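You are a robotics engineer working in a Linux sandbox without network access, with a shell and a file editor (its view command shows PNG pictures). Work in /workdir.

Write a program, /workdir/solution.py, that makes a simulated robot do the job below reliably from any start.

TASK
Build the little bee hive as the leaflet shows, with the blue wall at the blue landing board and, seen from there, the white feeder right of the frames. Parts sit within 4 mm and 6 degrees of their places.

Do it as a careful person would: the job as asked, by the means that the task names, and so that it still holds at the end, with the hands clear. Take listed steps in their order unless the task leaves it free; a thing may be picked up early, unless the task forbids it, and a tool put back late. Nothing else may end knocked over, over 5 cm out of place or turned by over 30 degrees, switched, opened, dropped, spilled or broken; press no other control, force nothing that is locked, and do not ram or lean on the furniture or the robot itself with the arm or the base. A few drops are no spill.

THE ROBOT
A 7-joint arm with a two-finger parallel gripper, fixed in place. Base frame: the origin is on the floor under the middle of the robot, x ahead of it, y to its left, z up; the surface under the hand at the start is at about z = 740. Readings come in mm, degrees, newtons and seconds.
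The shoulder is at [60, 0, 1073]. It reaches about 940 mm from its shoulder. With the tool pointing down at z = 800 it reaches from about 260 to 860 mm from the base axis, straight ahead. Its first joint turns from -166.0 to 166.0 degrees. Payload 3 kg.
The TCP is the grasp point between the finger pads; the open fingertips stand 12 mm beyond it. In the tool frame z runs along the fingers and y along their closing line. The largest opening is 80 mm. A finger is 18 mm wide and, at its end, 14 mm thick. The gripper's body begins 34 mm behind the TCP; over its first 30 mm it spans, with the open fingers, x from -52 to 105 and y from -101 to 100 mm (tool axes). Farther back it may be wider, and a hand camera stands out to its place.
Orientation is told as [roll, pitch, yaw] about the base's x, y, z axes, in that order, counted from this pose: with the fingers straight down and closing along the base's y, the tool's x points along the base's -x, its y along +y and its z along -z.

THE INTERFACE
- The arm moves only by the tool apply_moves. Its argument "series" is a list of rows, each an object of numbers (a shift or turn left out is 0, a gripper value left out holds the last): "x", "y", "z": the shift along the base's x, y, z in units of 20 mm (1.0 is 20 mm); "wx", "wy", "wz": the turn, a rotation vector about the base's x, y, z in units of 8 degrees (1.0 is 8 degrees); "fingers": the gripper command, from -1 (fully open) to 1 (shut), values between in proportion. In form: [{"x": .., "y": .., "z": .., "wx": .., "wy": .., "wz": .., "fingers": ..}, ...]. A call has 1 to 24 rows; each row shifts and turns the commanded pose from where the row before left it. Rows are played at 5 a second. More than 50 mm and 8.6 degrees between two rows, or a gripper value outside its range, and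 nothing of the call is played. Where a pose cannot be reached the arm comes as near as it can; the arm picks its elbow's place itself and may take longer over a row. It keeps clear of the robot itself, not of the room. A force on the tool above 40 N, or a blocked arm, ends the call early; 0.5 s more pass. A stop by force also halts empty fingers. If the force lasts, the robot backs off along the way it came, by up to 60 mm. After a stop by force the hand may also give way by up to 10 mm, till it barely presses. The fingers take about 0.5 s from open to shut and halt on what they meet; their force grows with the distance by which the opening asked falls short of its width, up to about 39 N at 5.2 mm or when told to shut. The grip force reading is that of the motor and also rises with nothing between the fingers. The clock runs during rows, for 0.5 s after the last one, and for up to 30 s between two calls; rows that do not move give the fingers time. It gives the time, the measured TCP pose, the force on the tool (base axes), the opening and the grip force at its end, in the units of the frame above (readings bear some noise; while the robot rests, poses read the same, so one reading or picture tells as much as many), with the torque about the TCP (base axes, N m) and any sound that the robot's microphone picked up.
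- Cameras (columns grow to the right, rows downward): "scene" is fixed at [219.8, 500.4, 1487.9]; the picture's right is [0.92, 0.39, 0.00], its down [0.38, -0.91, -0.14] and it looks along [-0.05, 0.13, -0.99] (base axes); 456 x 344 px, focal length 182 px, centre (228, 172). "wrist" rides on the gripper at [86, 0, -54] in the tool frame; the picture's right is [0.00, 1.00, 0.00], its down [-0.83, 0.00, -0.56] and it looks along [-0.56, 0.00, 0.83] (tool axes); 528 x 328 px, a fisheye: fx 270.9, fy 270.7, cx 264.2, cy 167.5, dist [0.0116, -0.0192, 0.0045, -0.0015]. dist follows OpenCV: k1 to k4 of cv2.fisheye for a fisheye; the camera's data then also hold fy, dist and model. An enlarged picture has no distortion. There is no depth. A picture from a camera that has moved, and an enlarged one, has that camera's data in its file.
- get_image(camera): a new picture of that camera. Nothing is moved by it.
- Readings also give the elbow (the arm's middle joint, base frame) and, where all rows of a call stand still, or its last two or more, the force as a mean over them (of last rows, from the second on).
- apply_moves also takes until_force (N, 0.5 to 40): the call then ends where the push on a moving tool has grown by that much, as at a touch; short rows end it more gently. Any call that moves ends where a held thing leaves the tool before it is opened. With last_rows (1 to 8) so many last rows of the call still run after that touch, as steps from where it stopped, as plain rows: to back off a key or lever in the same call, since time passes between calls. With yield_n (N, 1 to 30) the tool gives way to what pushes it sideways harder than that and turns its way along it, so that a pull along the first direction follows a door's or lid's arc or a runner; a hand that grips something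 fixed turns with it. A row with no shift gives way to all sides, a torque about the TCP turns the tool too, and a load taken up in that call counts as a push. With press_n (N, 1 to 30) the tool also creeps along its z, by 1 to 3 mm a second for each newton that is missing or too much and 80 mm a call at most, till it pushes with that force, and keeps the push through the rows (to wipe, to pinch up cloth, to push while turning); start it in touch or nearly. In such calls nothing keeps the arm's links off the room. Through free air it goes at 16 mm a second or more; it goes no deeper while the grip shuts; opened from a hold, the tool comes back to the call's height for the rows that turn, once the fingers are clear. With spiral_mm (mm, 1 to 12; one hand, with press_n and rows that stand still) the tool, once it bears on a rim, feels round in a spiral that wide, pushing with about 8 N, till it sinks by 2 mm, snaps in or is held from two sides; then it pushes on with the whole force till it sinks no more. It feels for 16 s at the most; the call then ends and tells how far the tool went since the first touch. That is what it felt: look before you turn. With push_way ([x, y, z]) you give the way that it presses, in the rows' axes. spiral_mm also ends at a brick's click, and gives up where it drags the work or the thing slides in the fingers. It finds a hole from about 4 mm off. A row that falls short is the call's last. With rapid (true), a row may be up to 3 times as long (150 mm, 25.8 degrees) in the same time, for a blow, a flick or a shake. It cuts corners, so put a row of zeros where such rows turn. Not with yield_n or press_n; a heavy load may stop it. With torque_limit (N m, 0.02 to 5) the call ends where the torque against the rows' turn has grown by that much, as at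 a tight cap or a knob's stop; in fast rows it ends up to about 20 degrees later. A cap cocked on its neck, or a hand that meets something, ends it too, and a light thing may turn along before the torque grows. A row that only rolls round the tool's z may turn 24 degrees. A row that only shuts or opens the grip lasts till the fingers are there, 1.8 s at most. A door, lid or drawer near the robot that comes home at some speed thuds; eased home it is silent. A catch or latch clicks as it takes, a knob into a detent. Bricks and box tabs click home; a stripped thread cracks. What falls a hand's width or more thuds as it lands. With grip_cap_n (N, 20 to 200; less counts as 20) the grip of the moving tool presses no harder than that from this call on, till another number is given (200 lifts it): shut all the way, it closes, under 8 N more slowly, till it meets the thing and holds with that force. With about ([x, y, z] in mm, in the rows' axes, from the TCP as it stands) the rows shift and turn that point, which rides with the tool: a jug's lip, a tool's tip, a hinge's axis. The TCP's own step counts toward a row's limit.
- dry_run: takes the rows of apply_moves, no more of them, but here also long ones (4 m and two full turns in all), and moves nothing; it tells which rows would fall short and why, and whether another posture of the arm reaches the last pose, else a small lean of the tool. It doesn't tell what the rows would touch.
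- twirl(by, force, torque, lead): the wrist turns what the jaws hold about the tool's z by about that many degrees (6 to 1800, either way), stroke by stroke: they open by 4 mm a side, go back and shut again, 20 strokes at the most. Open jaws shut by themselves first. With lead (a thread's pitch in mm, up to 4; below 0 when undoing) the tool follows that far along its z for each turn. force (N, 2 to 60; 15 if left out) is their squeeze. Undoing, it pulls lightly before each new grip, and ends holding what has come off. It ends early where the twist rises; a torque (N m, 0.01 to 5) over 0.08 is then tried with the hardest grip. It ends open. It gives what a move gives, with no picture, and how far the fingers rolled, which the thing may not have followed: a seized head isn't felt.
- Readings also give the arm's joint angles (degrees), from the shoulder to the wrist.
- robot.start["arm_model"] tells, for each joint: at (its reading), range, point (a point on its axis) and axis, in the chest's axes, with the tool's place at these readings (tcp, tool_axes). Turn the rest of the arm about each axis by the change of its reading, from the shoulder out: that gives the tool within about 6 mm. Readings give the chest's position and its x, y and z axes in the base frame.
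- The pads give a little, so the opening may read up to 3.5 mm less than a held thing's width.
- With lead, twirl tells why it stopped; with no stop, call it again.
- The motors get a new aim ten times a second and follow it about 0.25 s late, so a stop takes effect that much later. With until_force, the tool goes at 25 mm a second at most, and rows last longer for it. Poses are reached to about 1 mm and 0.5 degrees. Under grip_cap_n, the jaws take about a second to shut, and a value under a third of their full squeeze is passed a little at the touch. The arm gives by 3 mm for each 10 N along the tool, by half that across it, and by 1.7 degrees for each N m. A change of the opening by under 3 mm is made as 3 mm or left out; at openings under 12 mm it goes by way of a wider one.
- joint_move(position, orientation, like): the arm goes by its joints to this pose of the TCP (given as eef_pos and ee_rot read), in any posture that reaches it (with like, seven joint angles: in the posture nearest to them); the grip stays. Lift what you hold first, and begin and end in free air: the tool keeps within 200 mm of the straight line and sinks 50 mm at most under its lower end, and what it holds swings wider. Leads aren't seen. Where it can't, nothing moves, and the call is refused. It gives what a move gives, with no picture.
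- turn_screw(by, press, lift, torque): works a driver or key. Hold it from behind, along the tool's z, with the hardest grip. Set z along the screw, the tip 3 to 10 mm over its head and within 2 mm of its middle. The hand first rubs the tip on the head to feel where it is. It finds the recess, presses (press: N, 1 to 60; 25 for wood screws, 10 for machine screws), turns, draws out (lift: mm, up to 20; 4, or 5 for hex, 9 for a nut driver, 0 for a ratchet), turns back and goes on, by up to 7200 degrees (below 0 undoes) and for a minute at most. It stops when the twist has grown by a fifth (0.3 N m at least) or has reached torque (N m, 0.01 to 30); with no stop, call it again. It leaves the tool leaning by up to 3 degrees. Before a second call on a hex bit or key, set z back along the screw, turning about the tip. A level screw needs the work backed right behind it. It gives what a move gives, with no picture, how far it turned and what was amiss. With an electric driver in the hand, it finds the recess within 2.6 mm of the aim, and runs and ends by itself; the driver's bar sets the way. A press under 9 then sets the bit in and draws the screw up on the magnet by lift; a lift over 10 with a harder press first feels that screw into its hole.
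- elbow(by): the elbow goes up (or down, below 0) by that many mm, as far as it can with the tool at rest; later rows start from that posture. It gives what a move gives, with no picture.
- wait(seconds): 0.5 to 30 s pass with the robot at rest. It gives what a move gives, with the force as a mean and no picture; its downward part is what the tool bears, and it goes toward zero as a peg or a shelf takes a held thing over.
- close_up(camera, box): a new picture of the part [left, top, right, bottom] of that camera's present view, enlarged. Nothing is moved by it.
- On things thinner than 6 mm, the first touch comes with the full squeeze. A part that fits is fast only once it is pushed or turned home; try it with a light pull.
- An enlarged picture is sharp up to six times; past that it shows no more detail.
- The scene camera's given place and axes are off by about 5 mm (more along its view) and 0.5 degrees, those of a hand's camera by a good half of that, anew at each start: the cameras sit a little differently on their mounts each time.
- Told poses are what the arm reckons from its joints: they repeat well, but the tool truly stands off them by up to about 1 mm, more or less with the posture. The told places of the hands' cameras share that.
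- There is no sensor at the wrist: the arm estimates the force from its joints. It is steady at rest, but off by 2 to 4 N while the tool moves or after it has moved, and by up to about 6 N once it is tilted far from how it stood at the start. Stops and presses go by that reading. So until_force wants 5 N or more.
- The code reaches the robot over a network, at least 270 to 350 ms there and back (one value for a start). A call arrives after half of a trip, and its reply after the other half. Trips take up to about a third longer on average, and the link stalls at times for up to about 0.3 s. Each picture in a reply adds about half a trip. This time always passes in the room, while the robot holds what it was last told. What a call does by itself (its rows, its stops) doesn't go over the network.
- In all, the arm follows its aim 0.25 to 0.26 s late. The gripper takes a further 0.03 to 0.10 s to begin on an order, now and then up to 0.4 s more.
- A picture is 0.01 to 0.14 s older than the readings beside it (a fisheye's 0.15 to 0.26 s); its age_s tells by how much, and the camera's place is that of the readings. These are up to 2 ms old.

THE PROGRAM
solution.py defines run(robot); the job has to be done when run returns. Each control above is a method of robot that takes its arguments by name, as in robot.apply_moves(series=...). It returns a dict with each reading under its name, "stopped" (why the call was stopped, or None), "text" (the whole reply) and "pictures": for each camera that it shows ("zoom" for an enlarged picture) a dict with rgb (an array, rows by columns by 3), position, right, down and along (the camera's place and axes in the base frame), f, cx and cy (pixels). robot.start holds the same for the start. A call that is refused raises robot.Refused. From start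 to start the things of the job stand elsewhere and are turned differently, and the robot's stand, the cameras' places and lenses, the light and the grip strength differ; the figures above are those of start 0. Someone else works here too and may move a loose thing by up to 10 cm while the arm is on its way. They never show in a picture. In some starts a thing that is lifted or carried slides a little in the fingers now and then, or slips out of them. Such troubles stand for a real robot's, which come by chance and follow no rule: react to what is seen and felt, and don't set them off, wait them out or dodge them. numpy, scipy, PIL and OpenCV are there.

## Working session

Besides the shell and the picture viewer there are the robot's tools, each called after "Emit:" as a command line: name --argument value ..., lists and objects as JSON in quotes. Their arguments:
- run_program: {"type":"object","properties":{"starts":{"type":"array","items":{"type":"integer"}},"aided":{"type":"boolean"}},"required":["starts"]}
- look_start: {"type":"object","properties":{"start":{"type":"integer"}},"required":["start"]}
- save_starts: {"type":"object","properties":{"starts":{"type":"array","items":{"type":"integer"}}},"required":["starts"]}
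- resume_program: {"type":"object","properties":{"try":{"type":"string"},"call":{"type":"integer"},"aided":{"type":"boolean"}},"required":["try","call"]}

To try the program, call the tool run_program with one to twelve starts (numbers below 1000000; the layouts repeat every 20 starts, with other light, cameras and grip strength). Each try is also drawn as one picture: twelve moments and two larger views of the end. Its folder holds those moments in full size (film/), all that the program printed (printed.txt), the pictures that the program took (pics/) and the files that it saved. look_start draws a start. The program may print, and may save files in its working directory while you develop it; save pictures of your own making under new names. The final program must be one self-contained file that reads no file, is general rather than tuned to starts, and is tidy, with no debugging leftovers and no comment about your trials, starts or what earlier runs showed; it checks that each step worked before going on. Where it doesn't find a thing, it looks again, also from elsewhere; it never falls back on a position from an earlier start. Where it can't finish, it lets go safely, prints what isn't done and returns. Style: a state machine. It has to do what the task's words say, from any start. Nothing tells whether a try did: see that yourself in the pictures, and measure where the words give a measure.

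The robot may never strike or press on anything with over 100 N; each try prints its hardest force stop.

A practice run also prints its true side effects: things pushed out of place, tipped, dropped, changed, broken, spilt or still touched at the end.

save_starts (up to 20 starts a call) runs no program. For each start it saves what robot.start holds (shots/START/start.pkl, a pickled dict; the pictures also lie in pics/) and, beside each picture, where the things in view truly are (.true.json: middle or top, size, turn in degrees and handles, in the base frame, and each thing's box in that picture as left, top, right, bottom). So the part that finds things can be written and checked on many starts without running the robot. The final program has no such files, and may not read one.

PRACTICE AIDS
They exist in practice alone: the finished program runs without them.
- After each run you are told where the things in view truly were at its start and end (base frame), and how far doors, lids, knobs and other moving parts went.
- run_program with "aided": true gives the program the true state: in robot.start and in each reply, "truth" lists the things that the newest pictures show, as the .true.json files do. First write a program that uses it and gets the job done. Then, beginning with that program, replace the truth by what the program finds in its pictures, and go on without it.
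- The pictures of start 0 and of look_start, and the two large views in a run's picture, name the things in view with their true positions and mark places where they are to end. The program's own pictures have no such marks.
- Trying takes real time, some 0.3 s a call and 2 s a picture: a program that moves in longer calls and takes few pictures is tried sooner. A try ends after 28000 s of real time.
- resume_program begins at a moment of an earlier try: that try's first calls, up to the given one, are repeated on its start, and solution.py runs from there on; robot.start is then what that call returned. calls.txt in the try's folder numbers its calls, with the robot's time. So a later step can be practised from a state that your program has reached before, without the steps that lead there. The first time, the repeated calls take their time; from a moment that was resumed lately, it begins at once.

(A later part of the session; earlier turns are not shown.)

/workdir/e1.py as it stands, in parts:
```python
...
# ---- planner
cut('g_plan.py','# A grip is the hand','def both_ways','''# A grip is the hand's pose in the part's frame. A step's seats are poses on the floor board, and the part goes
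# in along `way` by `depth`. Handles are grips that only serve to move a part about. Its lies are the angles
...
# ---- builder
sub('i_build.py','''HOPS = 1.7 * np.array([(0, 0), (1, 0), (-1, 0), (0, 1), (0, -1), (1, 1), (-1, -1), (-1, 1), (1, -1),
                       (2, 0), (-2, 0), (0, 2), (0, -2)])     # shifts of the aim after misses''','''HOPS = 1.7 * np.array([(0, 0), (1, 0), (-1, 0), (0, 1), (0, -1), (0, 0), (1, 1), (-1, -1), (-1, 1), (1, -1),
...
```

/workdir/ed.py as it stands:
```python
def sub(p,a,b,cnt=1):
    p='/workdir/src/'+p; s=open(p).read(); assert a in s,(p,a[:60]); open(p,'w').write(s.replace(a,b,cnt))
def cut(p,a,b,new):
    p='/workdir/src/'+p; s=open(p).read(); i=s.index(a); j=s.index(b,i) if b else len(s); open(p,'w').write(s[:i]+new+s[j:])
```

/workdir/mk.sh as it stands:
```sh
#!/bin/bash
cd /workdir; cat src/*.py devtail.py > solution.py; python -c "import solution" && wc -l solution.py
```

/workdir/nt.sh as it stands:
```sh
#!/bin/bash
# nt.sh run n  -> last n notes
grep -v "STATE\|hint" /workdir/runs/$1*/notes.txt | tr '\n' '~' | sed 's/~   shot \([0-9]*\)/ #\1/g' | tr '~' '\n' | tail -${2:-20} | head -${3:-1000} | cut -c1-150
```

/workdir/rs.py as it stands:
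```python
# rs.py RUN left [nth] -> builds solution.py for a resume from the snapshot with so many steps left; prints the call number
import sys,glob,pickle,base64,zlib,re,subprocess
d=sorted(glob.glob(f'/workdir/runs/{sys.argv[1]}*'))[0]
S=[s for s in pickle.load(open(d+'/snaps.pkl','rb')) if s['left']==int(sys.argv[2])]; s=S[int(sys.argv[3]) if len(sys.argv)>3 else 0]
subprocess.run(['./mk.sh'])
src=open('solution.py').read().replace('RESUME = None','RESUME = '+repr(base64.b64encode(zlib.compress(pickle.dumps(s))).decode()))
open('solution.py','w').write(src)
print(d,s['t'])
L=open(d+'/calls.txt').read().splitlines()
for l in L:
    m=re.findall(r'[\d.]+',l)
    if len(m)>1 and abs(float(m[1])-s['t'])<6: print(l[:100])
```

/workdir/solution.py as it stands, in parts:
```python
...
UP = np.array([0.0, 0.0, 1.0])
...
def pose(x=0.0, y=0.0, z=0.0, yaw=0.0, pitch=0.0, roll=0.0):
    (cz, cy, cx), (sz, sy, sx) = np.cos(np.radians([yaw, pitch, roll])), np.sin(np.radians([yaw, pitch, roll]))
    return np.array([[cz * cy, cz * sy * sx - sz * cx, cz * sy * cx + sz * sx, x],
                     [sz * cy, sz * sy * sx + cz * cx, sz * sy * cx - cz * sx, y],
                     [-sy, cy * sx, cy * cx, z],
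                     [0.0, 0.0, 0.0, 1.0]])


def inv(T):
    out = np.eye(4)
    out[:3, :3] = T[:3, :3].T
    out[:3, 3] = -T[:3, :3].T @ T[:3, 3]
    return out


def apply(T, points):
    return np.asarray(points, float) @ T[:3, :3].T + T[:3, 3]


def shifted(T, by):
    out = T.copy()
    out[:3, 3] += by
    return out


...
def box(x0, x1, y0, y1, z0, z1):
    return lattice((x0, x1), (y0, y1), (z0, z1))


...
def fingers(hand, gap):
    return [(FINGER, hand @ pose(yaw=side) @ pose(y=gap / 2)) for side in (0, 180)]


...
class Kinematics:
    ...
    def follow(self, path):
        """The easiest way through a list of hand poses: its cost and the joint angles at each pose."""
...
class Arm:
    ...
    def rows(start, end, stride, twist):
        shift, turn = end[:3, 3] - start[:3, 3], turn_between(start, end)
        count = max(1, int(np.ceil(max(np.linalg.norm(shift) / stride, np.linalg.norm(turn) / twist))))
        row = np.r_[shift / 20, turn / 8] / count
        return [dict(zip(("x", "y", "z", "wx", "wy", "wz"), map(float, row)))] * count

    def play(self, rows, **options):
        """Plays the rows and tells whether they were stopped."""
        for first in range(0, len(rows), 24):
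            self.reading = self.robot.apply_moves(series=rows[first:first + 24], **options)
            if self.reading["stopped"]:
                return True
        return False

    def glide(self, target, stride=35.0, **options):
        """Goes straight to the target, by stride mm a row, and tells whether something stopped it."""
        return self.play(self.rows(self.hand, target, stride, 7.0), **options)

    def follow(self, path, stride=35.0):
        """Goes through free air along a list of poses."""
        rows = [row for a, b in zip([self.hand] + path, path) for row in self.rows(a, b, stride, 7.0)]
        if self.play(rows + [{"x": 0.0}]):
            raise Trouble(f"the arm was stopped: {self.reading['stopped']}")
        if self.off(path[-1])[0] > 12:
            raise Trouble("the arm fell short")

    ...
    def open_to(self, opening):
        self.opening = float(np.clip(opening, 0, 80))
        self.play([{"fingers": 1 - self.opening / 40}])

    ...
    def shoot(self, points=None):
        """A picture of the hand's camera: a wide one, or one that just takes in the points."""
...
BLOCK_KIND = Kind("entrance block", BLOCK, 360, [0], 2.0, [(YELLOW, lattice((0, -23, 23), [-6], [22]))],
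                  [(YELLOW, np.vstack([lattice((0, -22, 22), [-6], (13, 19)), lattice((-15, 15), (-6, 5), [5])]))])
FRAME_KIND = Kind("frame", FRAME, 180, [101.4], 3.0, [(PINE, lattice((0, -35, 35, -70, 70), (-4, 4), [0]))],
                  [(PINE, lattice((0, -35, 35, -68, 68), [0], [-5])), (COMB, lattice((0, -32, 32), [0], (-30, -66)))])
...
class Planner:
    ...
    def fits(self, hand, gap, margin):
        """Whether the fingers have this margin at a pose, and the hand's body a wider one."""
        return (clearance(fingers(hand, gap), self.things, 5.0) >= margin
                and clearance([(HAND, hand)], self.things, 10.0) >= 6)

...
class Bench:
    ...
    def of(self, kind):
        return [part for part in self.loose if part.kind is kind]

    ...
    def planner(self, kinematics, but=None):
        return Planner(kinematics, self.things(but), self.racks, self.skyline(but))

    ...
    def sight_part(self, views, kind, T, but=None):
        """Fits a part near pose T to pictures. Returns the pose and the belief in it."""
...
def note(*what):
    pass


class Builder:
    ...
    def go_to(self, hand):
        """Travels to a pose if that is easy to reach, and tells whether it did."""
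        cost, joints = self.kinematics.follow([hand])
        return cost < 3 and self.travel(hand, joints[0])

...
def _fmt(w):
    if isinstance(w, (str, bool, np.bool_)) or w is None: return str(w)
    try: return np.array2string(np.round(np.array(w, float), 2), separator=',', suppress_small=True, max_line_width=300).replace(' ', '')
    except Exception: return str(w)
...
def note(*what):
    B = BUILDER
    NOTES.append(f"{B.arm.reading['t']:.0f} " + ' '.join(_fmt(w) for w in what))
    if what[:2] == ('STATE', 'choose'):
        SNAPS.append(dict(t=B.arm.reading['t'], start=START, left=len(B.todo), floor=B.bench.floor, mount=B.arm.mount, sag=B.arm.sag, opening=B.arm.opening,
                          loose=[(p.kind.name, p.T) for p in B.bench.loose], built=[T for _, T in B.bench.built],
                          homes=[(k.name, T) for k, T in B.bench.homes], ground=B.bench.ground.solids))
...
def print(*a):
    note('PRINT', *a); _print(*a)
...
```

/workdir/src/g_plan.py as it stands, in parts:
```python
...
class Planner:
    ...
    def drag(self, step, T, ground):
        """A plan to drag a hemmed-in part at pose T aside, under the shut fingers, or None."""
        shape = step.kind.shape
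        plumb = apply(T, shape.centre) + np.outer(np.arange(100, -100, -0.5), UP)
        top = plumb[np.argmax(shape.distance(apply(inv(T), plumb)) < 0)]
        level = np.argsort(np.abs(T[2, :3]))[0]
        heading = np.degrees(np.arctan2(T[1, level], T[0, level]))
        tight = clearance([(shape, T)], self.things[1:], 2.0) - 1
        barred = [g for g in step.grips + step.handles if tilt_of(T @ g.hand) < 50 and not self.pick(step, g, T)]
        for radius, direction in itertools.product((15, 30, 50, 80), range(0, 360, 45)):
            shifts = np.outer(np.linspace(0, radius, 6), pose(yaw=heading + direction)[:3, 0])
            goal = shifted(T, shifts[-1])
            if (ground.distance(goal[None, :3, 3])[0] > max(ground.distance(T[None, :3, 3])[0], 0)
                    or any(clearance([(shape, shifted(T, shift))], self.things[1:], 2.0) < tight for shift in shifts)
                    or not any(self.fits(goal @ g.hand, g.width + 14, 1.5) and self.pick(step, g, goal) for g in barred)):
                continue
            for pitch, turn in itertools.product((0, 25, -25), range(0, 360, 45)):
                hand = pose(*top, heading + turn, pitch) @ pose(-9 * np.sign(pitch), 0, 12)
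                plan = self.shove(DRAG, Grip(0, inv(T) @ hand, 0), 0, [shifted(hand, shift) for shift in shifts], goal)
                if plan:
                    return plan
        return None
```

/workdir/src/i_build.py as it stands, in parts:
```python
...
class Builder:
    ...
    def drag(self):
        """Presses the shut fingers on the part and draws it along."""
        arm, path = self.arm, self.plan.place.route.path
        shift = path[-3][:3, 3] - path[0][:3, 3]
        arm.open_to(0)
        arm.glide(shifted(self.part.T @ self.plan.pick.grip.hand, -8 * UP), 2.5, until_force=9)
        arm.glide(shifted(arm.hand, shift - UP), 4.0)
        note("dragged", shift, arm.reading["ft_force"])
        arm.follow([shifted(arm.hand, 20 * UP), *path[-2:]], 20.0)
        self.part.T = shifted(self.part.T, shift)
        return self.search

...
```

```bash
cd /workdir && python rs.py 022_start70 6 && cat >> solution.py <<'E'


def experiment(B):
    arm, bench = B.arm, B.bench; note("STATE", "x")
    part = B.part = bench.of(FRAME_KIND)[0]
    def measure(hand):
        arm.follow([shifted(hand, 60 * UP)]); arm.open_to(80)
        v = arm.shoot(); T, r = bench.sight_part([v], FRAME_KIND, part.T, part); d = apply(inv(part.T), T[:3, 3]); part.T = T
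        return _fmt(d), round(r, 2)
    arm.open_to(80)
    best = min((pose(yaw=a) for a in (0, 180)), key=lambda R: B.kinematics.follow([part.T @ R])[0])
    print(B.go_to(shifted(part.T @ best, 170 * UP)), measure(part.T @ best))
    sign = 1
    for name, pitch, roll, gap, press in (("flat", 0, 0, 0, 5), ("flat", 0, 0, 0, 15), ("pitch", 25, 0, 0, 8), ("pitch", 25, 0, 0, 15), ("roll", 0, 15, 50, 8), ("roll", 0, -15, 50, 8), ("rollshut", 0, 15, 0, 8), ("rollshut", 0, 15, 0, 8)):
        R = best @ pose(pitch=pitch, roll=roll)
        tips = np.vstack([apply(T, s.solids[0]) for s, T in fingers(R, gap)]); low = tips[tips[:, 2] < tips[:, 2].min() + 0.1].mean(0)
        hand = part.T @ shifted(R, -low); arm.open_to(gap)
        arm.follow([shifted(hand, 40 * UP), shifted(hand, 12 * UP)]); arm.glide(shifted(hand, -8 * UP), 2.5, until_force=6); f0 = arm.reading["ft_force"]
        arm.glide(shifted(arm.hand, -press * 0.3 * UP), 2.0); f1 = arm.reading["ft_force"]
        arm.play(arm.rows(arm.hand, shifted(arm.hand, sign * 8 * part.T[:3, 1]), 2.0, 7.0)); f2 = arm.reading["ft_force"]
        arm.follow([shifted(arm.hand, 25 * UP)], 10.0)
        print(name, pitch, roll, press, sign * 8, f0, f1, f2, measure(part.T @ best)); sign = -sign
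E
```

```text
2093 solution.py
/workdir/runs/022_start70 714.2
397 708.3 s apply_moves
398 709.5 s apply_moves
399 710.9 s apply_moves
400 712.8 s apply_moves
401 714.2 s apply_moves
402 714.5 s close_up
403 717.5 s joint_move
404 717.9 s dry_run
405 719.3 s apply_moves
406 719.6 s close_up
```

Emit:
resume_program --try "022_start70" --call 402

```text
start 70: the program ran to its end; ended at 834 s after 77 calls; force stops 0; side effects: none; picture: runs/023_start70/film.png
truly, at the start (base frame, mm): hive floor board middle [338.0, 458.0, 752.0], turned -4.0 degrees; corner post middle [260.0, 643.0, 807.0], turned 0.0 degrees; corner post middle [320.0, 643.0, 807.0], turned 90.0 degrees; corner post middle [380.0, 643.0, 807.0], turned 0.0 degrees; corner post middle [440.0, 643.0, 807.0], turned 90.0 degrees; end wall middle [70.0, 334.0, 798.0], turned 0.0 degrees; end wall middle [70.0, 380.0, 798.0], turned 0.0 degrees; notched wall middle [70.0, 426.0, 798.0], turned 0.0 degrees; entrance wall middle [70.0, 472.0, 798.0], turned 0.0 degrees; comb frame middle [-34.0, 603.0, 796.0], turned 0.0 degrees; comb frame middle [13.0, 603.0, 796.0], turned 0.0 degrees; comb frame middle [60.0, 603.0, 796.0], turned 0.0 degrees; comb frame middle [107.0, 603.0, 796.0], turned 0.0 degrees; syrup feeder middle [154.0, 603.0, 798.0], turned 0.0 degrees; entrance block middle [518.0, 384.0, 752.0], turned 145.0 degrees; crown board middle [726.0, 371.0, 751.0], turned -176.0 degrees
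truly, at the end (base frame, mm): hive floor board middle [338.0, 457.0, 752.0], turned -4.0 degrees; corner post middle [435.0, 399.0, 807.0], turned -95.0 degrees; corner post middle [244.0, 545.0, 807.0], turned 86.0 degrees; corner post middle [444.0, 531.0, 807.0], turned -4.0 degrees; corner post middle [235.0, 414.0, 808.0], turned 176.0 degrees; end wall middle [439.0, 465.0, 816.0], turned -94.0 degrees; end wall middle [239.0, 480.0, 816.0], turned -94.0 degrees; notched wall middle [343.0, 538.0, 816.0], turned 176.0 degrees; entrance wall middle [334.0, 407.0, 816.0], turned 176.0 degrees; comb frame middle [267.0, 477.0, 823.0], turned 176.0 degrees; comb frame middle [303.0, 475.0, 823.0], turned -4.0 degrees; comb frame middle [60.0, 603.0, 796.0], turned -1.0 degrees; comb frame middle [107.0, 603.0, 796.0], turned 0.0 degrees; syrup feeder middle [154.0, 603.0, 798.0], turned 0.0 degrees; crown board middle [726.0, 371.0, 751.0], turned -176.0 degrees; cork bung middle [505.0, 318.0, 755.0], turned 132.0 degrees
True ('[0.77,0.67,0.]', np.float64(0.9))
flat 0 0 5 8 [0.7, 1.3, 0.4] [0.7, -0.6, 5.1] [1.3, 0.6, 4.9] ('[-0.21,7.85,-0.]', np.float64(0.86))
flat 0 0 15 -8 [-1.3, 0.0, 1.3] [-1.3, -3.5, 9.4] [-3.3, 1.3, 9.9] ('[-0.28,-8.54,0.]', np.float64(0.88))
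pitch 25 0 8 8 [-0.8, -0.9, 0.5] [-0.6, -2.0, 3.6] [1.2, 0.0, 4.0] ('[-0.49,6.47,-0.]', np.float64(0.91))
pitch 25 0 15 -8 [-1.1, -0.5, -0.1] [-0.9, -1.4, 8.0] [-4.3, -0.4, 7.4] ('[-0.64,-6.96,0.]', np.float64(0.88))
roll 0 15 8 8 [-0.8, 0.0, 1.1] [-1.0, -1.0, 4.1] [1.2, 0.4, 3.2] ('[-0.45,7.26,0.]', np.float64(0.9))
roll 0 -15 8 -8 [-0.6, 0.9, 1.6] [-0.4, 0.0, 5.0] [-1.9, 1.3, 4.1] ('[0.46,-6.32,0.]', np.float64(0.81))
rollshut 0 15 8 8 [0.4, 0.4, 1.0] [0.1, -0.6, 4.1] [1.6, 1.4, 3.2] ('[0.93,7.48,-0.]', np.float64(0.85))
rollshut 0 15 8 -8 [-0.6, 0.9, 0.3] [-0.2, 1.6, 4.2] [-1.9, -0.3, 4.8] ('[-0.22,-6.72,-0.]', np.float64(0.89))
t=834 cpu=3 shots=9
```

```bash
cd /workdir && python rs.py 022_start79 9 && cat >> solution.py <<'E'


def experiment(B):
    arm, bench = B.arm, B.bench; note("STATE", "x")
    part = B.part = bench.of(BLOCK_KIND)[0]
    def measure(hand):
        arm.follow([shifted(hand, 90 * UP)]); arm.open_to(80)
        v = arm.shoot(); T, r = bench.sight_part([v], BLOCK_KIND, part.T, part); d = apply(inv(part.T), T[:3, 3]); part.T = T
        return _fmt(d), round(r, 2)
    arm.open_to(80)
    P = bench.planner(B.kinematics, part)
    best = min((pose(0, -6, 24, a) for a in (0, 180)), key=lambda R: B.kinematics.follow([part.T @ R])[0] + 10 * (not P.fits(part.T @ R, 30, 1)))
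    print(B.go_to(shifted(part.T @ best, 200 * UP)), measure(part.T @ best))
    sign = 1
    for name, pitch, roll, gap, press in (("flat", 0, 0, 0, 5), ("flat", 0, 0, 0, 15), ("pitch", 12, 0, 0, 8), ("roll", 0, 8, 50, 8), ("roll", 0, -8, 50, 8), ("roll", 0, 8, 50, 15),("rollshut", 0, 8, 0, 8)):
        R = best @ pose(pitch=pitch, roll=roll)
        tips = np.vstack([apply(T, s.solids[0]) for s, T in fingers(R, gap)])
        if name == "roll": tips = np.vstack([apply(T, box(-9, 9, 0, 0, -12, 0)) for s, T in fingers(R, gap)])
        low = tips[tips[:, 2] < tips[:, 2].min() + 0.1].mean(0)
        hand = part.T @ shifted(R, best[:3, 3] - low)
        if name == "roll":   # the upper finger's inner edge
            low = tips[(tips[:, 2] > tips[:, 2].min() + 3) & (tips[:, 2] < tips[:, 2].min() + 9)].mean(0); hand = part.T @ shifted(R, best[:3, 3] - low)
        if not P.fits(hand, gap, 1): print("no room", name); continue
        arm.open_to(gap)
        arm.follow([shifted(hand, 40 * UP), shifted(hand, 12 * UP)]); arm.glide(shifted(hand, -8 * UP), 2.5, until_force=6); f0 = arm.reading["ft_force"]
        arm.glide(shifted(arm.hand, -press * 0.3 * UP), 2.0); f1 = arm.reading["ft_force"]
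        arm.play(arm.rows(arm.hand, shifted(arm.hand, sign * 12 * part.T[:3, 0]), 3.0, 7.0)); f2 = arm.reading["ft_force"]
        arm.follow([shifted(arm.hand, 25 * UP)], 10.0)
        print(name, pitch, roll, press, sign * 12, f1, f2, measure(part.T @ best)); sign = -sign
E
```

```text
2093 solution.py
/workdir/runs/022_start79 556.1
311 550.4 s apply_moves
312 551.6 s apply_moves
313 552.9 s apply_moves
314 554.7 s apply_moves
315 556.1 s apply_moves
316 556.4 s close_up
```

Emit:
resume_program --try "022_start79" --call 316

```text
start 79: the program ran to its end; ended at 628 s after 50 calls; force stops 0; side effects: none; picture: runs/024_start79/film.png
truly, at the start (base frame, mm): hive floor board middle [333.0, 470.0, 752.0], turned 91.0 degrees; corner post middle [210.0, 643.0, 807.0], turned 0.0 degrees; corner post middle [270.0, 643.0, 807.0], turned 90.0 degrees; corner post middle [330.0, 643.0, 807.0], turned 0.0 degrees; corner post middle [390.0, 643.0, 807.0], turned 90.0 degrees; end wall middle [20.0, 334.0, 798.0], turned 0.0 degrees; end wall middle [20.0, 380.0, 798.0], turned 0.0 degrees; notched wall middle [20.0, 426.0, 798.0], turned 0.0 degrees; entrance wall middle [20.0, 472.0, 798.0], turned 0.0 degrees; comb frame middle [-84.0, 603.0, 796.0], turned 0.0 degrees; comb frame middle [-37.0, 603.0, 796.0], turned 0.0 degrees; comb frame middle [10.0, 603.0, 796.0], turned 0.0 degrees; comb frame middle [57.0, 603.0, 796.0], turned 0.0 degrees; syrup feeder middle [104.0, 603.0, 798.0], turned 0.0 degrees; entrance block middle [139.0, 368.0, 752.0], turned 156.0 degrees; crown board middle [587.0, 378.0, 751.0], turned -7.0 degrees
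truly, at the end (base frame, mm): hive floor board middle [333.0, 470.0, 752.0], turned 91.0 degrees; corner post middle [254.0, 368.0, 807.0], turned -178.0 degrees; corner post middle [381.0, 571.0, 807.0], turned 1.0 degrees; corner post middle [249.0, 568.0, 807.0], turned 91.0 degrees; corner post middle [386.0, 371.0, 807.0], turned -88.0 degrees; end wall middle [314.0, 570.0, 816.0], turned -178.0 degrees; end wall middle [320.0, 370.0, 816.0], turned 1.0 degrees; notched wall middle [252.0, 468.0, 816.0], turned -89.0 degrees; entrance wall middle [383.0, 472.0, 816.0], turned 92.0 degrees; comb frame middle [-84.0, 603.0, 796.0], turned 0.0 degrees; comb frame middle [-37.0, 603.0, 796.0], turned 0.0 degrees; comb frame middle [10.0, 603.0, 796.0], turned 0.0 degrees; comb frame middle [57.0, 603.0, 796.0], turned 0.0 degrees; syrup feeder middle [104.0, 603.0, 798.0], turned 0.0 degrees; entrance block middle [130.0, 372.0, 752.0], turned 156.0 degrees; crown board middle [587.0, 378.0, 751.0], turned -7.0 degrees
True ('[-0.4,-0.24,0.]', np.float64(0.79))
flat 0 0 5 12 [0.6, 0.0, 6.2] [4.7, -0.2, 5.4] ('[2.26,0.13,0.]', np.float64(0.8))
flat 0 0 15 -12 [0.3, -1.1, 11.9] [-5.0, 3.0, 12.3] ('[-5.27,-0.49,0.]', np.float64(0.79))
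pitch 12 0 8 12 [0.5, -0.3, 5.8] [4.9, -0.2, 7.9] ('[2.35,0.15,0.]', np.float64(0.8))
no room roll
roll 0 -8 8 -12 [0.9, 0.6, 4.3] [-1.1, 3.5, 2.5] ('[-0.93,-0.45,0.]', np.float64(0.79))
no room roll
rollshut 0 8 8 12 [0.2, -0.1, 6.4] [4.9, 0.3, 6.9] ('[12.01,0.05,0.]', np.float64(0.79))
t=628 cpu=2 shots=6
```

```bash
cd /workdir && python - <<'E'
from ed import *
sub('g_plan.py','hand = pose(*top, heading + turn, pitch) @ pose(-9 * np.sign(pitch), 0, 12)','hand = pose(*top, heading + turn, pitch, 8) @ pose(-9 * np.sign(pitch), 14, 12)')
sub('g_plan.py','aside, under the shut fingers, or None','aside, under a fingertip\'s edge, or None')
sub('i_build.py','''        arm.glide(shifted(arm.hand, shift - UP), 4.0)
''','''        arm.glide(shifted(arm.hand, -2.5 * UP), 2.0)
        arm.glide(shifted(arm.hand, shift), 4.0)
''')
sub('i_build.py','-8 * UP), 2.5, until_force=9)','-8 * UP), 2.5, until_force=6)')
E
./mk.sh
```

```text
2094 solution.py
```

Emit:
run_program --starts '[61,62,63,64,65,66,67,68,89,90,97,99]'

```text
start 61: the program ran to its end; ended at 1149 s after 657 calls; force stops 0; side effects: none; picture: runs/025_start61/film.png
truly, at the start (base frame, mm): hive floor board middle [415.0, -302.0, 752.0], turned -88.0 degrees; corner post middle [593.0, -210.0, 807.0], turned -90.0 degrees; corner post middle [593.0, -270.0, 807.0], turned 0.0 degrees; corner post middle [593.0, -330.0, 807.0], turned -90.0 degrees; corner post middle [593.0, -390.0, 807.0], turned 0.0 degrees; end wall middle [284.0, -20.0, 798.0], turned -90.0 degrees; end wall middle [330.0, -20.0, 798.0], turned -90.0 degrees; notched wall middle [376.0, -20.0, 798.0], turned -90.0 degrees; entrance wall middle [422.0, -20.0, 798.0], turned -90.0 degrees; comb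 frame middle [553.0, 84.0, 796.0], turned -90.0 degrees; comb frame middle [553.0, 37.0, 796.0], turned -90.0 degrees; comb frame middle [553.0, -10.0, 796.0], turned -90.0 degrees; comb frame middle [553.0, -57.0, 796.0], turned -90.0 degrees; syrup feeder middle [553.0, -104.0, 798.0], turned -90.0 degrees; entrance block middle [268.0, -378.0, 752.0], turned -131.0 degrees; crown board middle [368.0, -623.0, 751.0], turned -87.0 degrees
truly, at the end (base frame, mm): hive floor board middle [414.0, -302.0, 752.0], turned -88.0 degrees; corner post middle [360.0, -204.0, 807.0], turned 92.0 degrees; corner post middle [492.0, -199.0, 807.0], turned 2.0 degrees; corner post middle [366.0, -404.0, 807.0], turned -179.0 degrees; entrance wall middle [364.0, -303.0, 816.0], turned 92.0 degrees; entrance block middle [359.0, -303.0, 776.0], turned -88.0 degrees; hive roof middle [428.0, -301.0, 903.0], turned -89.0 degrees
entrance block: it has moved
frame: the arm was stopped: stopped in row 4: the held thing left the tool; the commanded pose is now the measured one
The hive is built.
t=1148 cpu=100 shots=140

start 62: the program ran to its end; ended at 1149 s after 643 calls; force stops 0; side effects: none; picture: runs/025_start62/film.png
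truly, at the start (base frame, mm): hive floor board middle [365.0, 520.0, 752.0], turned -5.0 degrees; corner post middle [260.0, 693.0, 807.0], turned 0.0 degrees; corner post middle [320.0, 693.0, 807.0], turned 90.0 degrees; corner post middle [380.0, 693.0, 807.0], turned 0.0 degrees; corner post middle [440.0, 693.0, 807.0], turned 90.0 degrees; end wall middle [70.0, 384.0, 798.0], turned 0.0 degrees; end wall middle [70.0, 430.0, 798.0], turned 0.0 degrees; notched wall middle [70.0, 476.0, 798.0], turned 0.0 degrees; entrance wall middle [70.0, 522.0, 798.0], turned 0.0 degrees; comb frame middle [-34.0, 653.0, 796.0], turned 0.0 degrees; comb frame middle [13.0, 653.0, 796.0], turned 0.0 degrees; comb frame middle [60.0, 653.0, 796.0], turned 0.0 degrees; comb frame middle [107.0, 653.0, 796.0], turned 0.0 degrees; syrup feeder middle [154.0, 653.0, 798.0], turned 0.0 degrees; entrance block middle [188.0, 421.0, 752.0], turned -65.0 degrees; crown board middle [692.0, 484.0, 751.0], turned -12.0 degrees
truly, at the end (base frame, mm): hive floor board middle [365.0, 519.0, 752.0], turned -5.0 degrees; corner post middle [461.0, 460.0, 807.0], turned -95.0 degrees; corner post middle [261.0, 478.0, 807.0], turned 175.0 degrees; entrance wall middle [361.0, 469.0, 816.0], turned 175.0 degrees; entrance block middle [360.0, 464.0, 776.0], turned -5.0 degrees; hive roof middle [367.0, 535.0, 903.0], turned 174.0 degrees
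The hive is built.
t=1148 cpu=88 shots=134

start 63: the program ran to its end; ended at 1459 s after 791 calls; force stops 0; side effects: none; picture: runs/025_start63/film.png
truly, at the start (base frame, mm): hive floor board middle [444.0, -332.0, 752.0], turned -87.0 degrees; corner post middle [593.0, -260.0, 807.0], turned -90.0 degrees; corner post middle [593.0, -320.0, 807.0], turned 0.0 degrees; corner post middle [593.0, -380.0, 807.0], turned -90.0 degrees; corner post middle [593.0, -440.0, 807.0], turned 0.0 degrees; end wall middle [284.0, -70.0, 798.0], turned -90.0 degrees; end wall middle [330.0, -70.0, 798.0], turned -90.0 degrees; notched wall middle [376.0, -70.0, 798.0], turned -90.0 degrees; entrance wall middle [422.0, -70.0, 798.0], turned -90.0 degrees; comb frame middle [553.0, 34.0, 796.0], turned -90.0 degrees; comb frame middle [553.0, -13.0, 796.0], turned -90.0 degrees; comb frame middle [553.0, -60.0, 796.0], turned -90.0 degrees; comb frame middle [553.0, -107.0, 796.0], turned -90.0 degrees; syrup feeder middle [553.0, -154.0, 798.0], turned -90.0 degrees; entrance block middle [262.0, -294.0, 752.0], turned 85.0 degrees; crown board middle [387.0, -628.0, 751.0], turned -102.0 degrees
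truly, at the end (base frame, mm): hive floor board middle [444.0, -332.0, 752.0], turned -87.0 degrees; corner post middle [388.0, -234.0, 807.0], turned 93.0 degrees; corner post middle [530.0, -428.0, 807.0], turned -87.0 degrees; corner post middle [398.0, -434.0, 807.0], turned -178.0 degrees; corner post middle [520.0, -228.0, 807.0], turned 3.0 degrees; end wall middle [464.0, -431.0, 816.0], turned 3.0 degrees; entrance wall middle [393.0, -334.0, 816.0], turned 93.0 degrees; entrance block middle [388.0, -334.0, 776.0], turned -87.0 degrees; hive roof middle [459.0, -329.0, 903.0], turned 93.0 degrees
blue wall: it does not go in
feeder: the arm was stopped: stopped in row 4: the held thing left the tool; the commanded pose is now the measured one
feeder: it slipped out of the fingers
plug: it has moved
The hive is built.
t=1458 cpu=160 shots=173

start 64: the program ran to its end; ended at 1208 s after 709 calls; force stops 1, the hardest at 40 N; side effects: none; picture: runs/025_start64/film.png
truly, at the start (base frame, mm): hive floor board middle [438.0, -400.0, 752.0], turned -90.0 degrees; corner post middle [593.0, -310.0, 807.0], turned -90.0 degrees; corner post middle [593.0, -370.0, 807.0], turned 0.0 degrees; corner post middle [593.0, -430.0, 807.0], turned -90.0 degrees; corner post middle [593.0, -490.0, 807.0], turned 0.0 degrees; end wall middle [284.0, -120.0, 798.0], turned -90.0 degrees; end wall middle [330.0, -120.0, 798.0], turned -90.0 degrees; notched wall middle [376.0, -120.0, 798.0], turned -90.0 degrees; entrance wall middle [422.0, -120.0, 798.0], turned -90.0 degrees; comb frame middle [553.0, -16.0, 796.0], turned -90.0 degrees; comb frame middle [553.0, -63.0, 796.0], turned -90.0 degrees; comb frame middle [553.0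, -110.0, 796.0], turned -90.0 degrees; comb frame middle [553.0, -157.0, 796.0], turned -90.0 degrees; syrup feeder middle [553.0, -204.0, 798.0], turned -90.0 degrees; entrance block middle [308.0, -242.0, 752.0], turned 82.0 degrees; crown board middle [343.0, -697.0, 751.0], turned -100.0 degrees
truly, at the end (base frame, mm): hive floor board middle [438.0, -398.0, 752.0], turned -90.0 degrees; corner post middle [387.0, -298.0, 808.0], turned 90.0 degrees; corner post middle [519.0, -298.0, 808.0], turned 0.0 degrees; corner post middle [387.0, -498.0, 808.0], turned -180.0 degrees; entrance wall middle [387.0, -398.0, 817.0], turned -90.0 degrees; entrance block middle [382.0, -397.0, 776.0], turned -90.0 degrees; hive roof middle [452.0, -395.0, 904.0], turned -90.0 degrees
blue wall: the arm was stopped: stopped in row 5: the held thing left the tool; the commanded pose is now the measured one
entrance block: it has moved
entrance block: the fingers did not get hold of it
The hive is built.
t=1207 cpu=111 shots=148

start 65: the program ran to its end; ended at 1050 s after 613 calls; force stops 0; side effects: none; picture: runs/025_start65/film.png
truly, at the start (base frame, mm): hive floor board middle [354.0, 455.0, 752.0], turned -2.0 degrees; corner post middle [260.0, 643.0, 807.0], turned 0.0 degrees; corner post middle [320.0, 643.0, 807.0], turned 90.0 degrees; corner post middle [380.0, 643.0, 807.0], turned 0.0 degrees; corner post middle [440.0, 643.0, 807.0], turned 90.0 degrees; end wall middle [70.0, 334.0, 798.0], turned 0.0 degrees; end wall middle [70.0, 380.0, 798.0], turned 0.0 degrees; notched wall middle [70.0, 426.0, 798.0], turned 0.0 degrees; entrance wall middle [70.0, 472.0, 798.0], turned 0.0 degrees; comb frame middle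 [-34.0, 603.0, 796.0], turned 0.0 degrees; comb frame middle [13.0, 603.0, 796.0], turned 0.0 degrees; comb frame middle [60.0, 603.0, 796.0], turned 0.0 degrees; comb frame middle [107.0, 603.0, 796.0], turned 0.0 degrees; syrup feeder middle [214.0, 689.0, 784.0], turned -180.0 degrees; entrance block middle [282.0, 314.0, 752.0], turned -3.0 degrees; crown board middle [670.0, 395.0, 751.0], turned -1.0 degrees
truly, at the end (base frame, mm): hive floor board middle [354.0, 455.0, 752.0], turned -2.0 degrees; corner post middle [453.0, 402.0, 807.0], turned -92.0 degrees; corner post middle [253.0, 407.0, 807.0], turned 178.0 degrees; entrance wall middle [353.0, 404.0, 816.0], turned 178.0 degrees; entrance block middle [353.0, 399.0, 776.0], turned -2.0 degrees; hive roof middle [353.0, 471.0, 904.0], turned -2.0 degrees
The hive is built.
t=1049 cpu=78 shots=130

start 66: the program ran to its end; ended at 1152 s after 635 calls; force stops 0; side effects: none; picture: runs/025_start66/film.png
truly, at the start (base frame, mm): hive floor board middle [475.0, 446.0, 752.0], turned -49.0 degrees; corner post middle [532.0, 589.0, 807.0], turned -45.0 degrees; corner post middle [575.0, 547.0, 807.0], turned 45.0 degrees; corner post middle [617.0, 504.0, 807.0], turned -45.0 degrees; corner post middle [660.0, 462.0, 807.0], turned 45.0 degrees; end wall middle [180.0, 505.0, 798.0], turned -45.0 degrees; end wall middle [212.0, 537.0, 798.0], turned -45.0 degrees; notched wall middle [245.0, 570.0, 798.0], turned -45.0 degrees; entrance wall middle [277.0, 602.0, 798.0], turned -45.0 degrees; comb frame middle [296.0, 769.0, 796.0], turned -45.0 degrees; comb frame middle [330.0, 735.0, 796.0], turned -45.0 degrees; comb frame middle [363.0, 702.0,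 796.0], turned -45.0 degrees; comb frame middle [396.0, 669.0, 796.0], turned -45.0 degrees; syrup feeder middle [429.0, 636.0, 798.0], turned -45.0 degrees; entrance block middle [277.0, 418.0, 752.0], turned 32.0 degrees; crown board middle [648.0, 102.0, 751.0], turned -46.0 degrees
truly, at the end (base frame, mm): hive floor board middle [475.0, 446.0, 752.0], turned -49.0 degrees; corner post middle [502.0, 337.0, 807.0], turned -139.0 degrees; corner post middle [371.0, 489.0, 807.0], turned 131.0 degrees; entrance wall middle [436.0, 413.0, 816.0], turned 131.0 degrees; entrance block middle [432.0, 409.0, 776.0], turned -51.0 degrees; hive roof middle [488.0, 457.0, 903.0], turned 131.0 degrees
The hive is built.
t=1152 cpu=94 shots=138

start 67: the program ran to its end; ended at 1470 s after 780 calls; force stops 0; side effects: none; picture: runs/025_start67/film.png
truly, at the start (base frame, mm): hive floor board middle [558.0, 363.0, 752.0], turned -48.0 degrees; corner post middle [603.0, 518.0, 807.0], turned -45.0 degrees; corner post middle [646.0, 476.0, 807.0], turned 45.0 degrees; corner post middle [688.0, 433.0, 807.0], turned -45.0 degrees; corner post middle [730.0, 391.0, 807.0], turned 45.0 degrees; end wall middle [250.0, 434.0, 798.0], turned -45.0 degrees; end wall middle [283.0, 467.0, 798.0], turned -45.0 degrees; notched wall middle [315.0, 499.0, 798.0], turned -45.0 degrees; entrance wall middle [348.0, 532.0, 798.0], turned -45.0 degrees; comb frame middle [367.0, 698.0, 796.0], turned -45.0 degrees; comb frame middle [400.0, 665.0, 796.0], turned -45.0 degrees; comb frame middle [433.0, 631.0, 796.0], turned -45.0 degrees; comb frame middle [467.0, 598.0, 796.0], turned -45.0 degrees; syrup feeder middle [500.0, 565.0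, 798.0], turned -45.0 degrees; entrance block middle [407.0, 261.0, 752.0], turned -106.0 degrees; crown board middle [771.0, 27.0, 751.0], turned 110.0 degrees
truly, at the end (base frame, mm): hive floor board middle [558.0, 364.0, 752.0], turned -48.0 degrees; corner post middle [552.0, 493.0, 808.0], turned 42.0 degrees; corner post middle [587.0, 256.0, 807.0], turned -138.0 degrees; corner post middle [453.0, 405.0, 807.0], turned 132.0 degrees; end wall middle [503.0, 449.0, 816.0], turned 42.0 degrees; entrance wall middle [520.0, 330.0, 816.0], turned 132.0 degrees; entrance block middle [516.0, 327.0, 776.0], turned -48.0 degrees; hive roof middle [570.0, 374.0, 904.0], turned -48.0 degrees
post: it has moved
post: it has moved
The hive is built.
t=1469 cpu=136 shots=184

start 68: the program ran to its end; ended at 1331 s after 768 calls; force stops 0; side effects: none; picture: runs/025_start68/film.png
truly, at the start (base frame, mm): hive floor board middle [418.0, -354.0, 752.0], turned -93.0 degrees; corner post middle [593.0, -260.0, 807.0], turned -90.0 degrees; corner post middle [593.0, -320.0, 807.0], turned 0.0 degrees; corner post middle [593.0, -380.0, 807.0], turned -90.0 degrees; corner post middle [593.0, -440.0, 807.0], turned 0.0 degrees; end wall middle [284.0, -70.0, 798.0], turned -90.0 degrees; end wall middle [330.0, -70.0, 798.0], turned -90.0 degrees; notched wall middle [376.0, -70.0, 798.0], turned -90.0 degrees; entrance wall middle [422.0, -70.0, 798.0], turned -90.0 degrees; comb frame middle [553.0, 34.0, 796.0], turned -90.0 degrees; comb frame middle [553.0, -13.0, 796.0], turned -90.0 degrees; comb frame middle [553.0, -60.0, 796.0], turned -90.0 degrees; comb frame middle [553.0, -107.0, 796.0], turned -90.0 degrees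; syrup feeder middle [553.0, -154.0, 798.0], turned -90.0 degrees; entrance block middle [294.0, -184.0, 752.0], turned -49.0 degrees; crown board middle [362.0, -641.0, 751.0], turned 91.0 degrees
truly, at the end (base frame, mm): hive floor board middle [420.0, -354.0, 752.0], turned -93.0 degrees; corner post middle [363.0, -451.0, 807.0], turned 177.0 degrees; corner post middle [507.0, -258.0, 808.0], turned -3.0 degrees; corner post middle [375.0, -251.0, 807.0], turned 87.0 degrees; corner post middle [495.0, -458.0, 808.0], turned -93.0 degrees; end wall middle [430.0, -455.0, 816.0], turned -3.0 degrees; entrance wall middle [369.0, -350.0, 816.0], turned 87.0 degrees; entrance block middle [364.0, -350.0, 776.0], turned -93.0 degrees; hive roof middle [436.0, -354.0, 904.0], turned -93.0 degrees
post: it has moved
post: it has moved
The hive is built.
t=1330 cpu=153 shots=171

start 89: the program ran to its end; ended at 1192 s after 685 calls; force stops 0; side effects: none; picture: runs/025_start89/film.png
truly, at the start (base frame, mm): hive floor board middle [439.0, -352.0, 752.0], turned 95.0 degrees; corner post middle [593.0, -260.0, 807.0], turned -90.0 degrees; corner post middle [593.0, -320.0, 807.0], turned 0.0 degrees; corner post middle [593.0, -380.0, 807.0], turned -90.0 degrees; corner post middle [593.0, -440.0, 807.0], turned 0.0 degrees; end wall middle [284.0, -70.0, 798.0], turned -90.0 degrees; end wall middle [330.0, -70.0, 798.0], turned -90.0 degrees; notched wall middle [376.0, -70.0, 798.0], turned -90.0 degrees; entrance wall middle [422.0, -70.0, 798.0], turned -90.0 degrees; comb frame middle [553.0, 34.0, 796.0], turned -90.0 degrees; comb frame middle [553.0, -13.0, 796.0], turned -90.0 degrees; comb frame middle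 [553.0, -60.0, 796.0], turned -90.0 degrees; comb frame middle [553.0, -107.0, 796.0], turned -90.0 degrees; syrup feeder middle [553.0, -154.0, 798.0], turned -90.0 degrees; entrance block middle [276.0, -280.0, 752.0], turned 169.0 degrees; crown board middle [320.0, -623.0, 751.0], turned -80.0 degrees
truly, at the end (base frame, mm): hive floor board middle [437.0, -353.0, 752.0], turned 95.0 degrees; corner post middle [348.0, -261.0, 807.0], turned 96.0 degrees; corner post middle [497.0, -448.0, 807.0], turned -85.0 degrees; corner post middle [365.0, -460.0, 807.0], turned -175.0 degrees; corner post middle [479.0, -249.0, 807.0], turned 5.0 degrees; end wall middle [414.0, -255.0, 816.0], turned 5.0 degrees; notched wall middle [357.0, -361.0, 816.0], turned 95.0 degrees; hive roof middle [422.0, -355.0, 903.0], turned 95.0 degrees
entrance block: the arm cannot reach its place
The hive is built.
t=1191 cpu=118 shots=144

start 90: the program ran to its end; ended at 2114 s after 1202 calls; force stops 0; side effects: none; picture: runs/025_start90/film.png
truly, at the start (base frame, mm): hive floor board middle [338.0, 458.0, 752.0], turned -4.0 degrees; corner post middle [260.0, 643.0, 807.0], turned 0.0 degrees; corner post middle [320.0, 643.0, 807.0], turned 90.0 degrees; corner post middle [380.0, 643.0, 807.0], turned 0.0 degrees; corner post middle [440.0, 643.0, 807.0], turned 90.0 degrees; end wall middle [70.0, 334.0, 798.0], turned 0.0 degrees; end wall middle [70.0, 380.0, 798.0], turned 0.0 degrees; notched wall middle [70.0, 426.0, 798.0], turned 0.0 degrees; entrance wall middle [70.0, 472.0, 798.0], turned 0.0 degrees; comb frame middle [-34.0, 603.0, 796.0], turned 0.0 degrees; comb frame middle [13.0, 603.0, 796.0], turned 0.0 degrees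; comb frame middle [60.0, 603.0, 796.0], turned 0.0 degrees; comb frame middle [107.0, 603.0, 796.0], turned 0.0 degrees; syrup feeder middle [154.0, 603.0, 798.0], turned 0.0 degrees; entrance block middle [518.0, 384.0, 752.0], turned 145.0 degrees; crown board middle [726.0, 371.0, 751.0], turned -176.0 degrees
truly, at the end (base frame, mm): hive floor board middle [336.0, 458.0, 752.0], turned -4.0 degrees; corner post middle [432.0, 400.0, 808.0], turned -94.0 degrees; corner post middle [233.0, 414.0, 808.0], turned 176.0 degrees; entrance wall middle [332.0, 406.0, 817.0], turned 176.0 degrees; comb frame middle [301.0, 480.0, 823.0], turned -4.0 degrees; comb frame middle [337.0, 478.0, 823.0], turned -4.0 degrees; comb frame middle [373.0, 475.0, 823.0], turned 176.0 degrees; syrup feeder middle [409.0, 473.0, 825.0], turned 176.0 degrees; entrance block middle [332.0, 401.0, 776.0], turned -4.0 degrees; hive roof middle [332.0, 485.0, 914.0], turned 176.0 degrees
roof: it does not go in
roof: it does not go in
roof: it does not go in
roof: it does not go in
roof: it does not go in
Not done: roof
t=2114 cpu=226 shots=253

start 97: the program ran to its end; ended at 1168 s after 668 calls; force stops 0; side effects: none; picture: runs/025_start97/film.png
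truly, at the start (base frame, mm): hive floor board middle [558.0, 264.0, 752.0], turned -45.0 degrees; corner post middle [603.0, 448.0, 807.0], turned -45.0 degrees; corner post middle [646.0, 405.0, 807.0], turned 45.0 degrees; corner post middle [688.0, 363.0, 807.0], turned -45.0 degrees; corner post middle [730.0, 320.0, 807.0], turned 45.0 degrees; end wall middle [250.0, 363.0, 798.0], turned -45.0 degrees; end wall middle [283.0, 396.0, 798.0], turned -45.0 degrees; notched wall middle [315.0, 429.0, 798.0], turned -45.0 degrees; entrance wall middle [348.0, 461.0, 798.0], turned -45.0 degrees; comb frame middle [367.0, 627.0, 796.0], turned -45.0 degrees; comb frame middle [400.0, 594.0, 796.0], turned -45.0 degrees; comb frame middle [433.0, 561.0, 796.0], turned -45.0 degrees; comb frame middle [467.0, 528.0, 796.0], turned -45.0 degrees; syrup feeder middle [500.0, 494.0, 798.0], turned -45.0 degrees; entrance block middle [344.0, 302.0, 752.0], turned 3.0 degrees; crown board middle [686.0, 26.0, 751.0], turned -44.0 degrees
truly, at the end (base frame, mm): hive floor board middle [558.0, 265.0, 752.0], turned -45.0 degrees; corner post middle [593.0, 158.0, 807.0], turned -135.0 degrees; corner post middle [545.0, 394.0, 807.0], turned 45.0 degrees; corner post middle [452.0, 301.0, 807.0], turned 135.0 degrees; end wall middle [499.0, 347.0, 816.0], turned -135.0 degrees; entrance wall middle [522.0, 230.0, 816.0], turned -45.0 degrees; entrance block middle [518.0, 226.0, 776.0], turned -45.0 degrees; hive roof middle [569.0, 277.0, 903.0], turned 135.0 degrees
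The hive is built.
t=1167 cpu=99 shots=149

start 99: the program ran to its end; ended at 1085 s after 645 calls; force stops 0; side effects: none; picture: runs/025_start99/film.png
truly, at the start (base frame, mm): hive floor board middle [333.0, 470.0, 752.0], turned 91.0 degrees; corner post middle [210.0, 643.0, 807.0], turned 0.0 degrees; corner post middle [270.0, 643.0, 807.0], turned 90.0 degrees; corner post middle [330.0, 643.0, 807.0], turned 0.0 degrees; corner post middle [390.0, 643.0, 807.0], turned 90.0 degrees; end wall middle [20.0, 334.0, 798.0], turned 0.0 degrees; end wall middle [20.0, 380.0, 798.0], turned 0.0 degrees; notched wall middle [20.0, 426.0, 798.0], turned 0.0 degrees; entrance wall middle [20.0, 472.0, 798.0], turned 0.0 degrees; comb frame middle [-84.0, 603.0, 796.0], turned 0.0 degrees; comb frame middle [-37.0, 603.0, 796.0], turned 0.0 degrees; comb frame middle [10.0, 603.0, 796.0], turned 0.0 degrees; comb frame middle [57.0, 603.0, 796.0], turned 0.0 degrees; syrup feeder middle [104.0, 603.0, 798.0], turned 0.0 degrees; entrance block middle [139.0, 368.0, 752.0], turned 156.0 degrees; crown board middle [587.0, 378.0, 751.0], turned -7.0 degrees
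truly, at the end (base frame, mm): hive floor board middle [333.0, 470.0, 752.0], turned 91.0 degrees; corner post middle [386.0, 371.0, 807.0], turned -89.0 degrees; corner post middle [255.0, 368.0, 807.0], turned -179.0 degrees; corner post middle [250.0, 569.0, 807.0], turned 92.0 degrees; end wall middle [320.0, 370.0, 816.0], turned 1.0 degrees; notched wall middle [252.0, 468.0, 816.0], turned -89.0 degrees; hive roof middle [317.0, 471.0, 903.0], turned -88.0 degrees
The hive is built.
t=1084 cpu=89 shots=134
```

```bash
cd /workdir; ./nt.sh 025_start90 900 | grep -A75 -m1 "plan crown" | grep -v "there\|leg\|stray" | cut -c1-130
```

```text
896 plan crown board build 0.01 0.01 [0.,0.,21.5] 0. 0. #108
914 gap False 41.6 [0.62,0.35] [0.9,0.1,0.2] #110 #111
924 held 0.91 [-1.11,-0.47,-3.61] 0.27 False
928 entry [0.,0.] False 24.61 [1.3,0.9,-2.] [-0.05,0.07,-0.03]
931 slide False 4.01 [0.1,0.4,-0.8] [-0.04,-0.04,0.07]
933 seat True -0.19 [1.5,1.2,-1.4] [-0.13,0.06,0.07] #112
939 verify False 0.86 [0.19,-0.45,-0.23] -0.2 #113 #114 #115 #116
954 seek 0.93 [337.53,471.37,868.96] -4.44 0.02
954 hive 0. 0.89 [-0.11,-0.3] 0.02
954 plan plug build 0. 0.02 [0.,0.,30.] 0. 0. #117
976 gap False 30.7 [0.27,0.28] [2.,0.8,-1.] #119 #120
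986 held 0.8 [2.7,-0.11,-1.79] 0.63 False
994 entry [0.,0.] False 6.62 [2.1,1.1,0.4] [-0.04,0.12,0.04]
995 slide False 4.82 [0.9,1.2,-0.3] [0.01,0.01,0.04]
997 seat True 0.22 [1.1,0.6,0.9] [0.01,0.09,0.07] #121
1003 hive 0. 0.85 [-0.65,-0.3] -0.22
1003 verify True 0.79 [-0.59,0.11,-0.34] -0.
1003 plan roof build 2.2 0.05 [-15.,0.,85.5] 28. 0. #122
1025 gap False 22.1 [1.01,0.31] [1.4,0.1,-0.2]
1041 held 0.97 [-0.16,0.67,-1.] 0.35 False
1049 entry [0.,0.] False 15.42 [0.9,2.3,-2.8] [-0.16,-0.02,0.04]
1050 slide False 4.02 [1.,1.6,-2.4] [-0.19,-0.05,0.13]
1053 seat True -0.18 [1.6,1.1,-1.8] [-0.01,0.2,0.07] #126
1058 verify False 0.84 [3.41,-2.4,-1.28] 0.08 #127 #128 #129 #130
1073 seek 0.73 [334.96,473.17,859.] 175.27 0.75
1073 hive 0. 0.85 [0.93,0.11] 0.14
1073 plan roof build 0.12 0.33 [0.,0.,85.5] 0. 0. #131
1090 gap False 21.8 [0.48,0.08] [2.3,2.,-0.6] #133 #134
1098 held 0.96 [-0.08,0.25,-1.41] 0.59 False
1107 entry [0.,0.] False 18.02 [-0.6,0.8,2.] [-0.13,-0.13,0.04]
1108 slide True 18.02 [1.7,0.4,-0.8] [-0.04,0.11,0.12]
1110 seat True 17.92 [1.5,0.8,-2.1] [-0.05,0.13,0.06] #135 #136
1115 held 0.95 [-0.95,0.45,-1.3] 0.27 False
1121 entry [1.7,0.] False 17.72 [0.6,1.9,-3.4] [-0.12,-0.04,0.08]
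1122 slide True 17.72 [0.3,1.3,-3.4] [-0.11,-0.05,0.02]
1124 seat True 17.72 [0.,1.2,-3.] [-0.15,-0.07,0.02] #137 #138
1129 held 0.95 [-0.37,0.51,-1.27] 0.31 False
1138 entry [-1.7,0.] True 17.92 [1.2,1.8,-1.8] [-0.08,0.04,0.07]
1139 slide True 17.92 [1.7,1.7,-2.3] [-0.11,-0.01,0.06]
1141 seat True 17.92 [1.7,1.5,-2.5] [-0.11,-0.03,0.04] #139 #140
1146 held 0.95 [-0.78,0.51,-1.24] 0.28 False
1154 entry [0.,1.7] False 17.92 [0.4,1.9,-0.2] [-0.09,0.15,0.04]
1156 slide True 17.82 [0.7,0.2,2.3] [-0.16,0.11,0.14]
1157 seat True 17.82 [0.5,1.5,-1.3] [0.,-0.05,0.09] #141 #142
1163 held 0.94 [-0.43,0.39,-1.19] 0.38 False
1171 entry [0.,-1.7] False 17.72 [1.1,1.1,3.] [-0.11,0.06,0.13]
1172 slide True 17.62 [1.3,0.8,-1.9] [-0.25,0.22,0.06]
1174 seat True 17.62 [1.4,1.4,-2.7] [-0.14,0.09,0.05]
1176 PRINT roof: it does not go in #143 #144
1182 held 0.95 [-0.46,0.54,-1.1] 0.28 False
1190 entry [0.,0.] False 18.03 [1.4,1.5,-1.2] [0.1,0.11,0.02]
1192 slide False 3.23 [2.1,1.9,-3.2] [-0.07,0.04,0.07]
1194 seat True -0.17 [1.9,0.6,-2.3] [0.05,-0.02,0.] #145 #146 #147 #148
1215 seek 0.85 [334.33,473.84,857.76] 175.91 0.07
1215 hive 0. 0.49 [-0.17,0.07] 0.04
1215 plan roof build 0.38 0.32 [0.,0.,85.5] 0. 0. #149
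```

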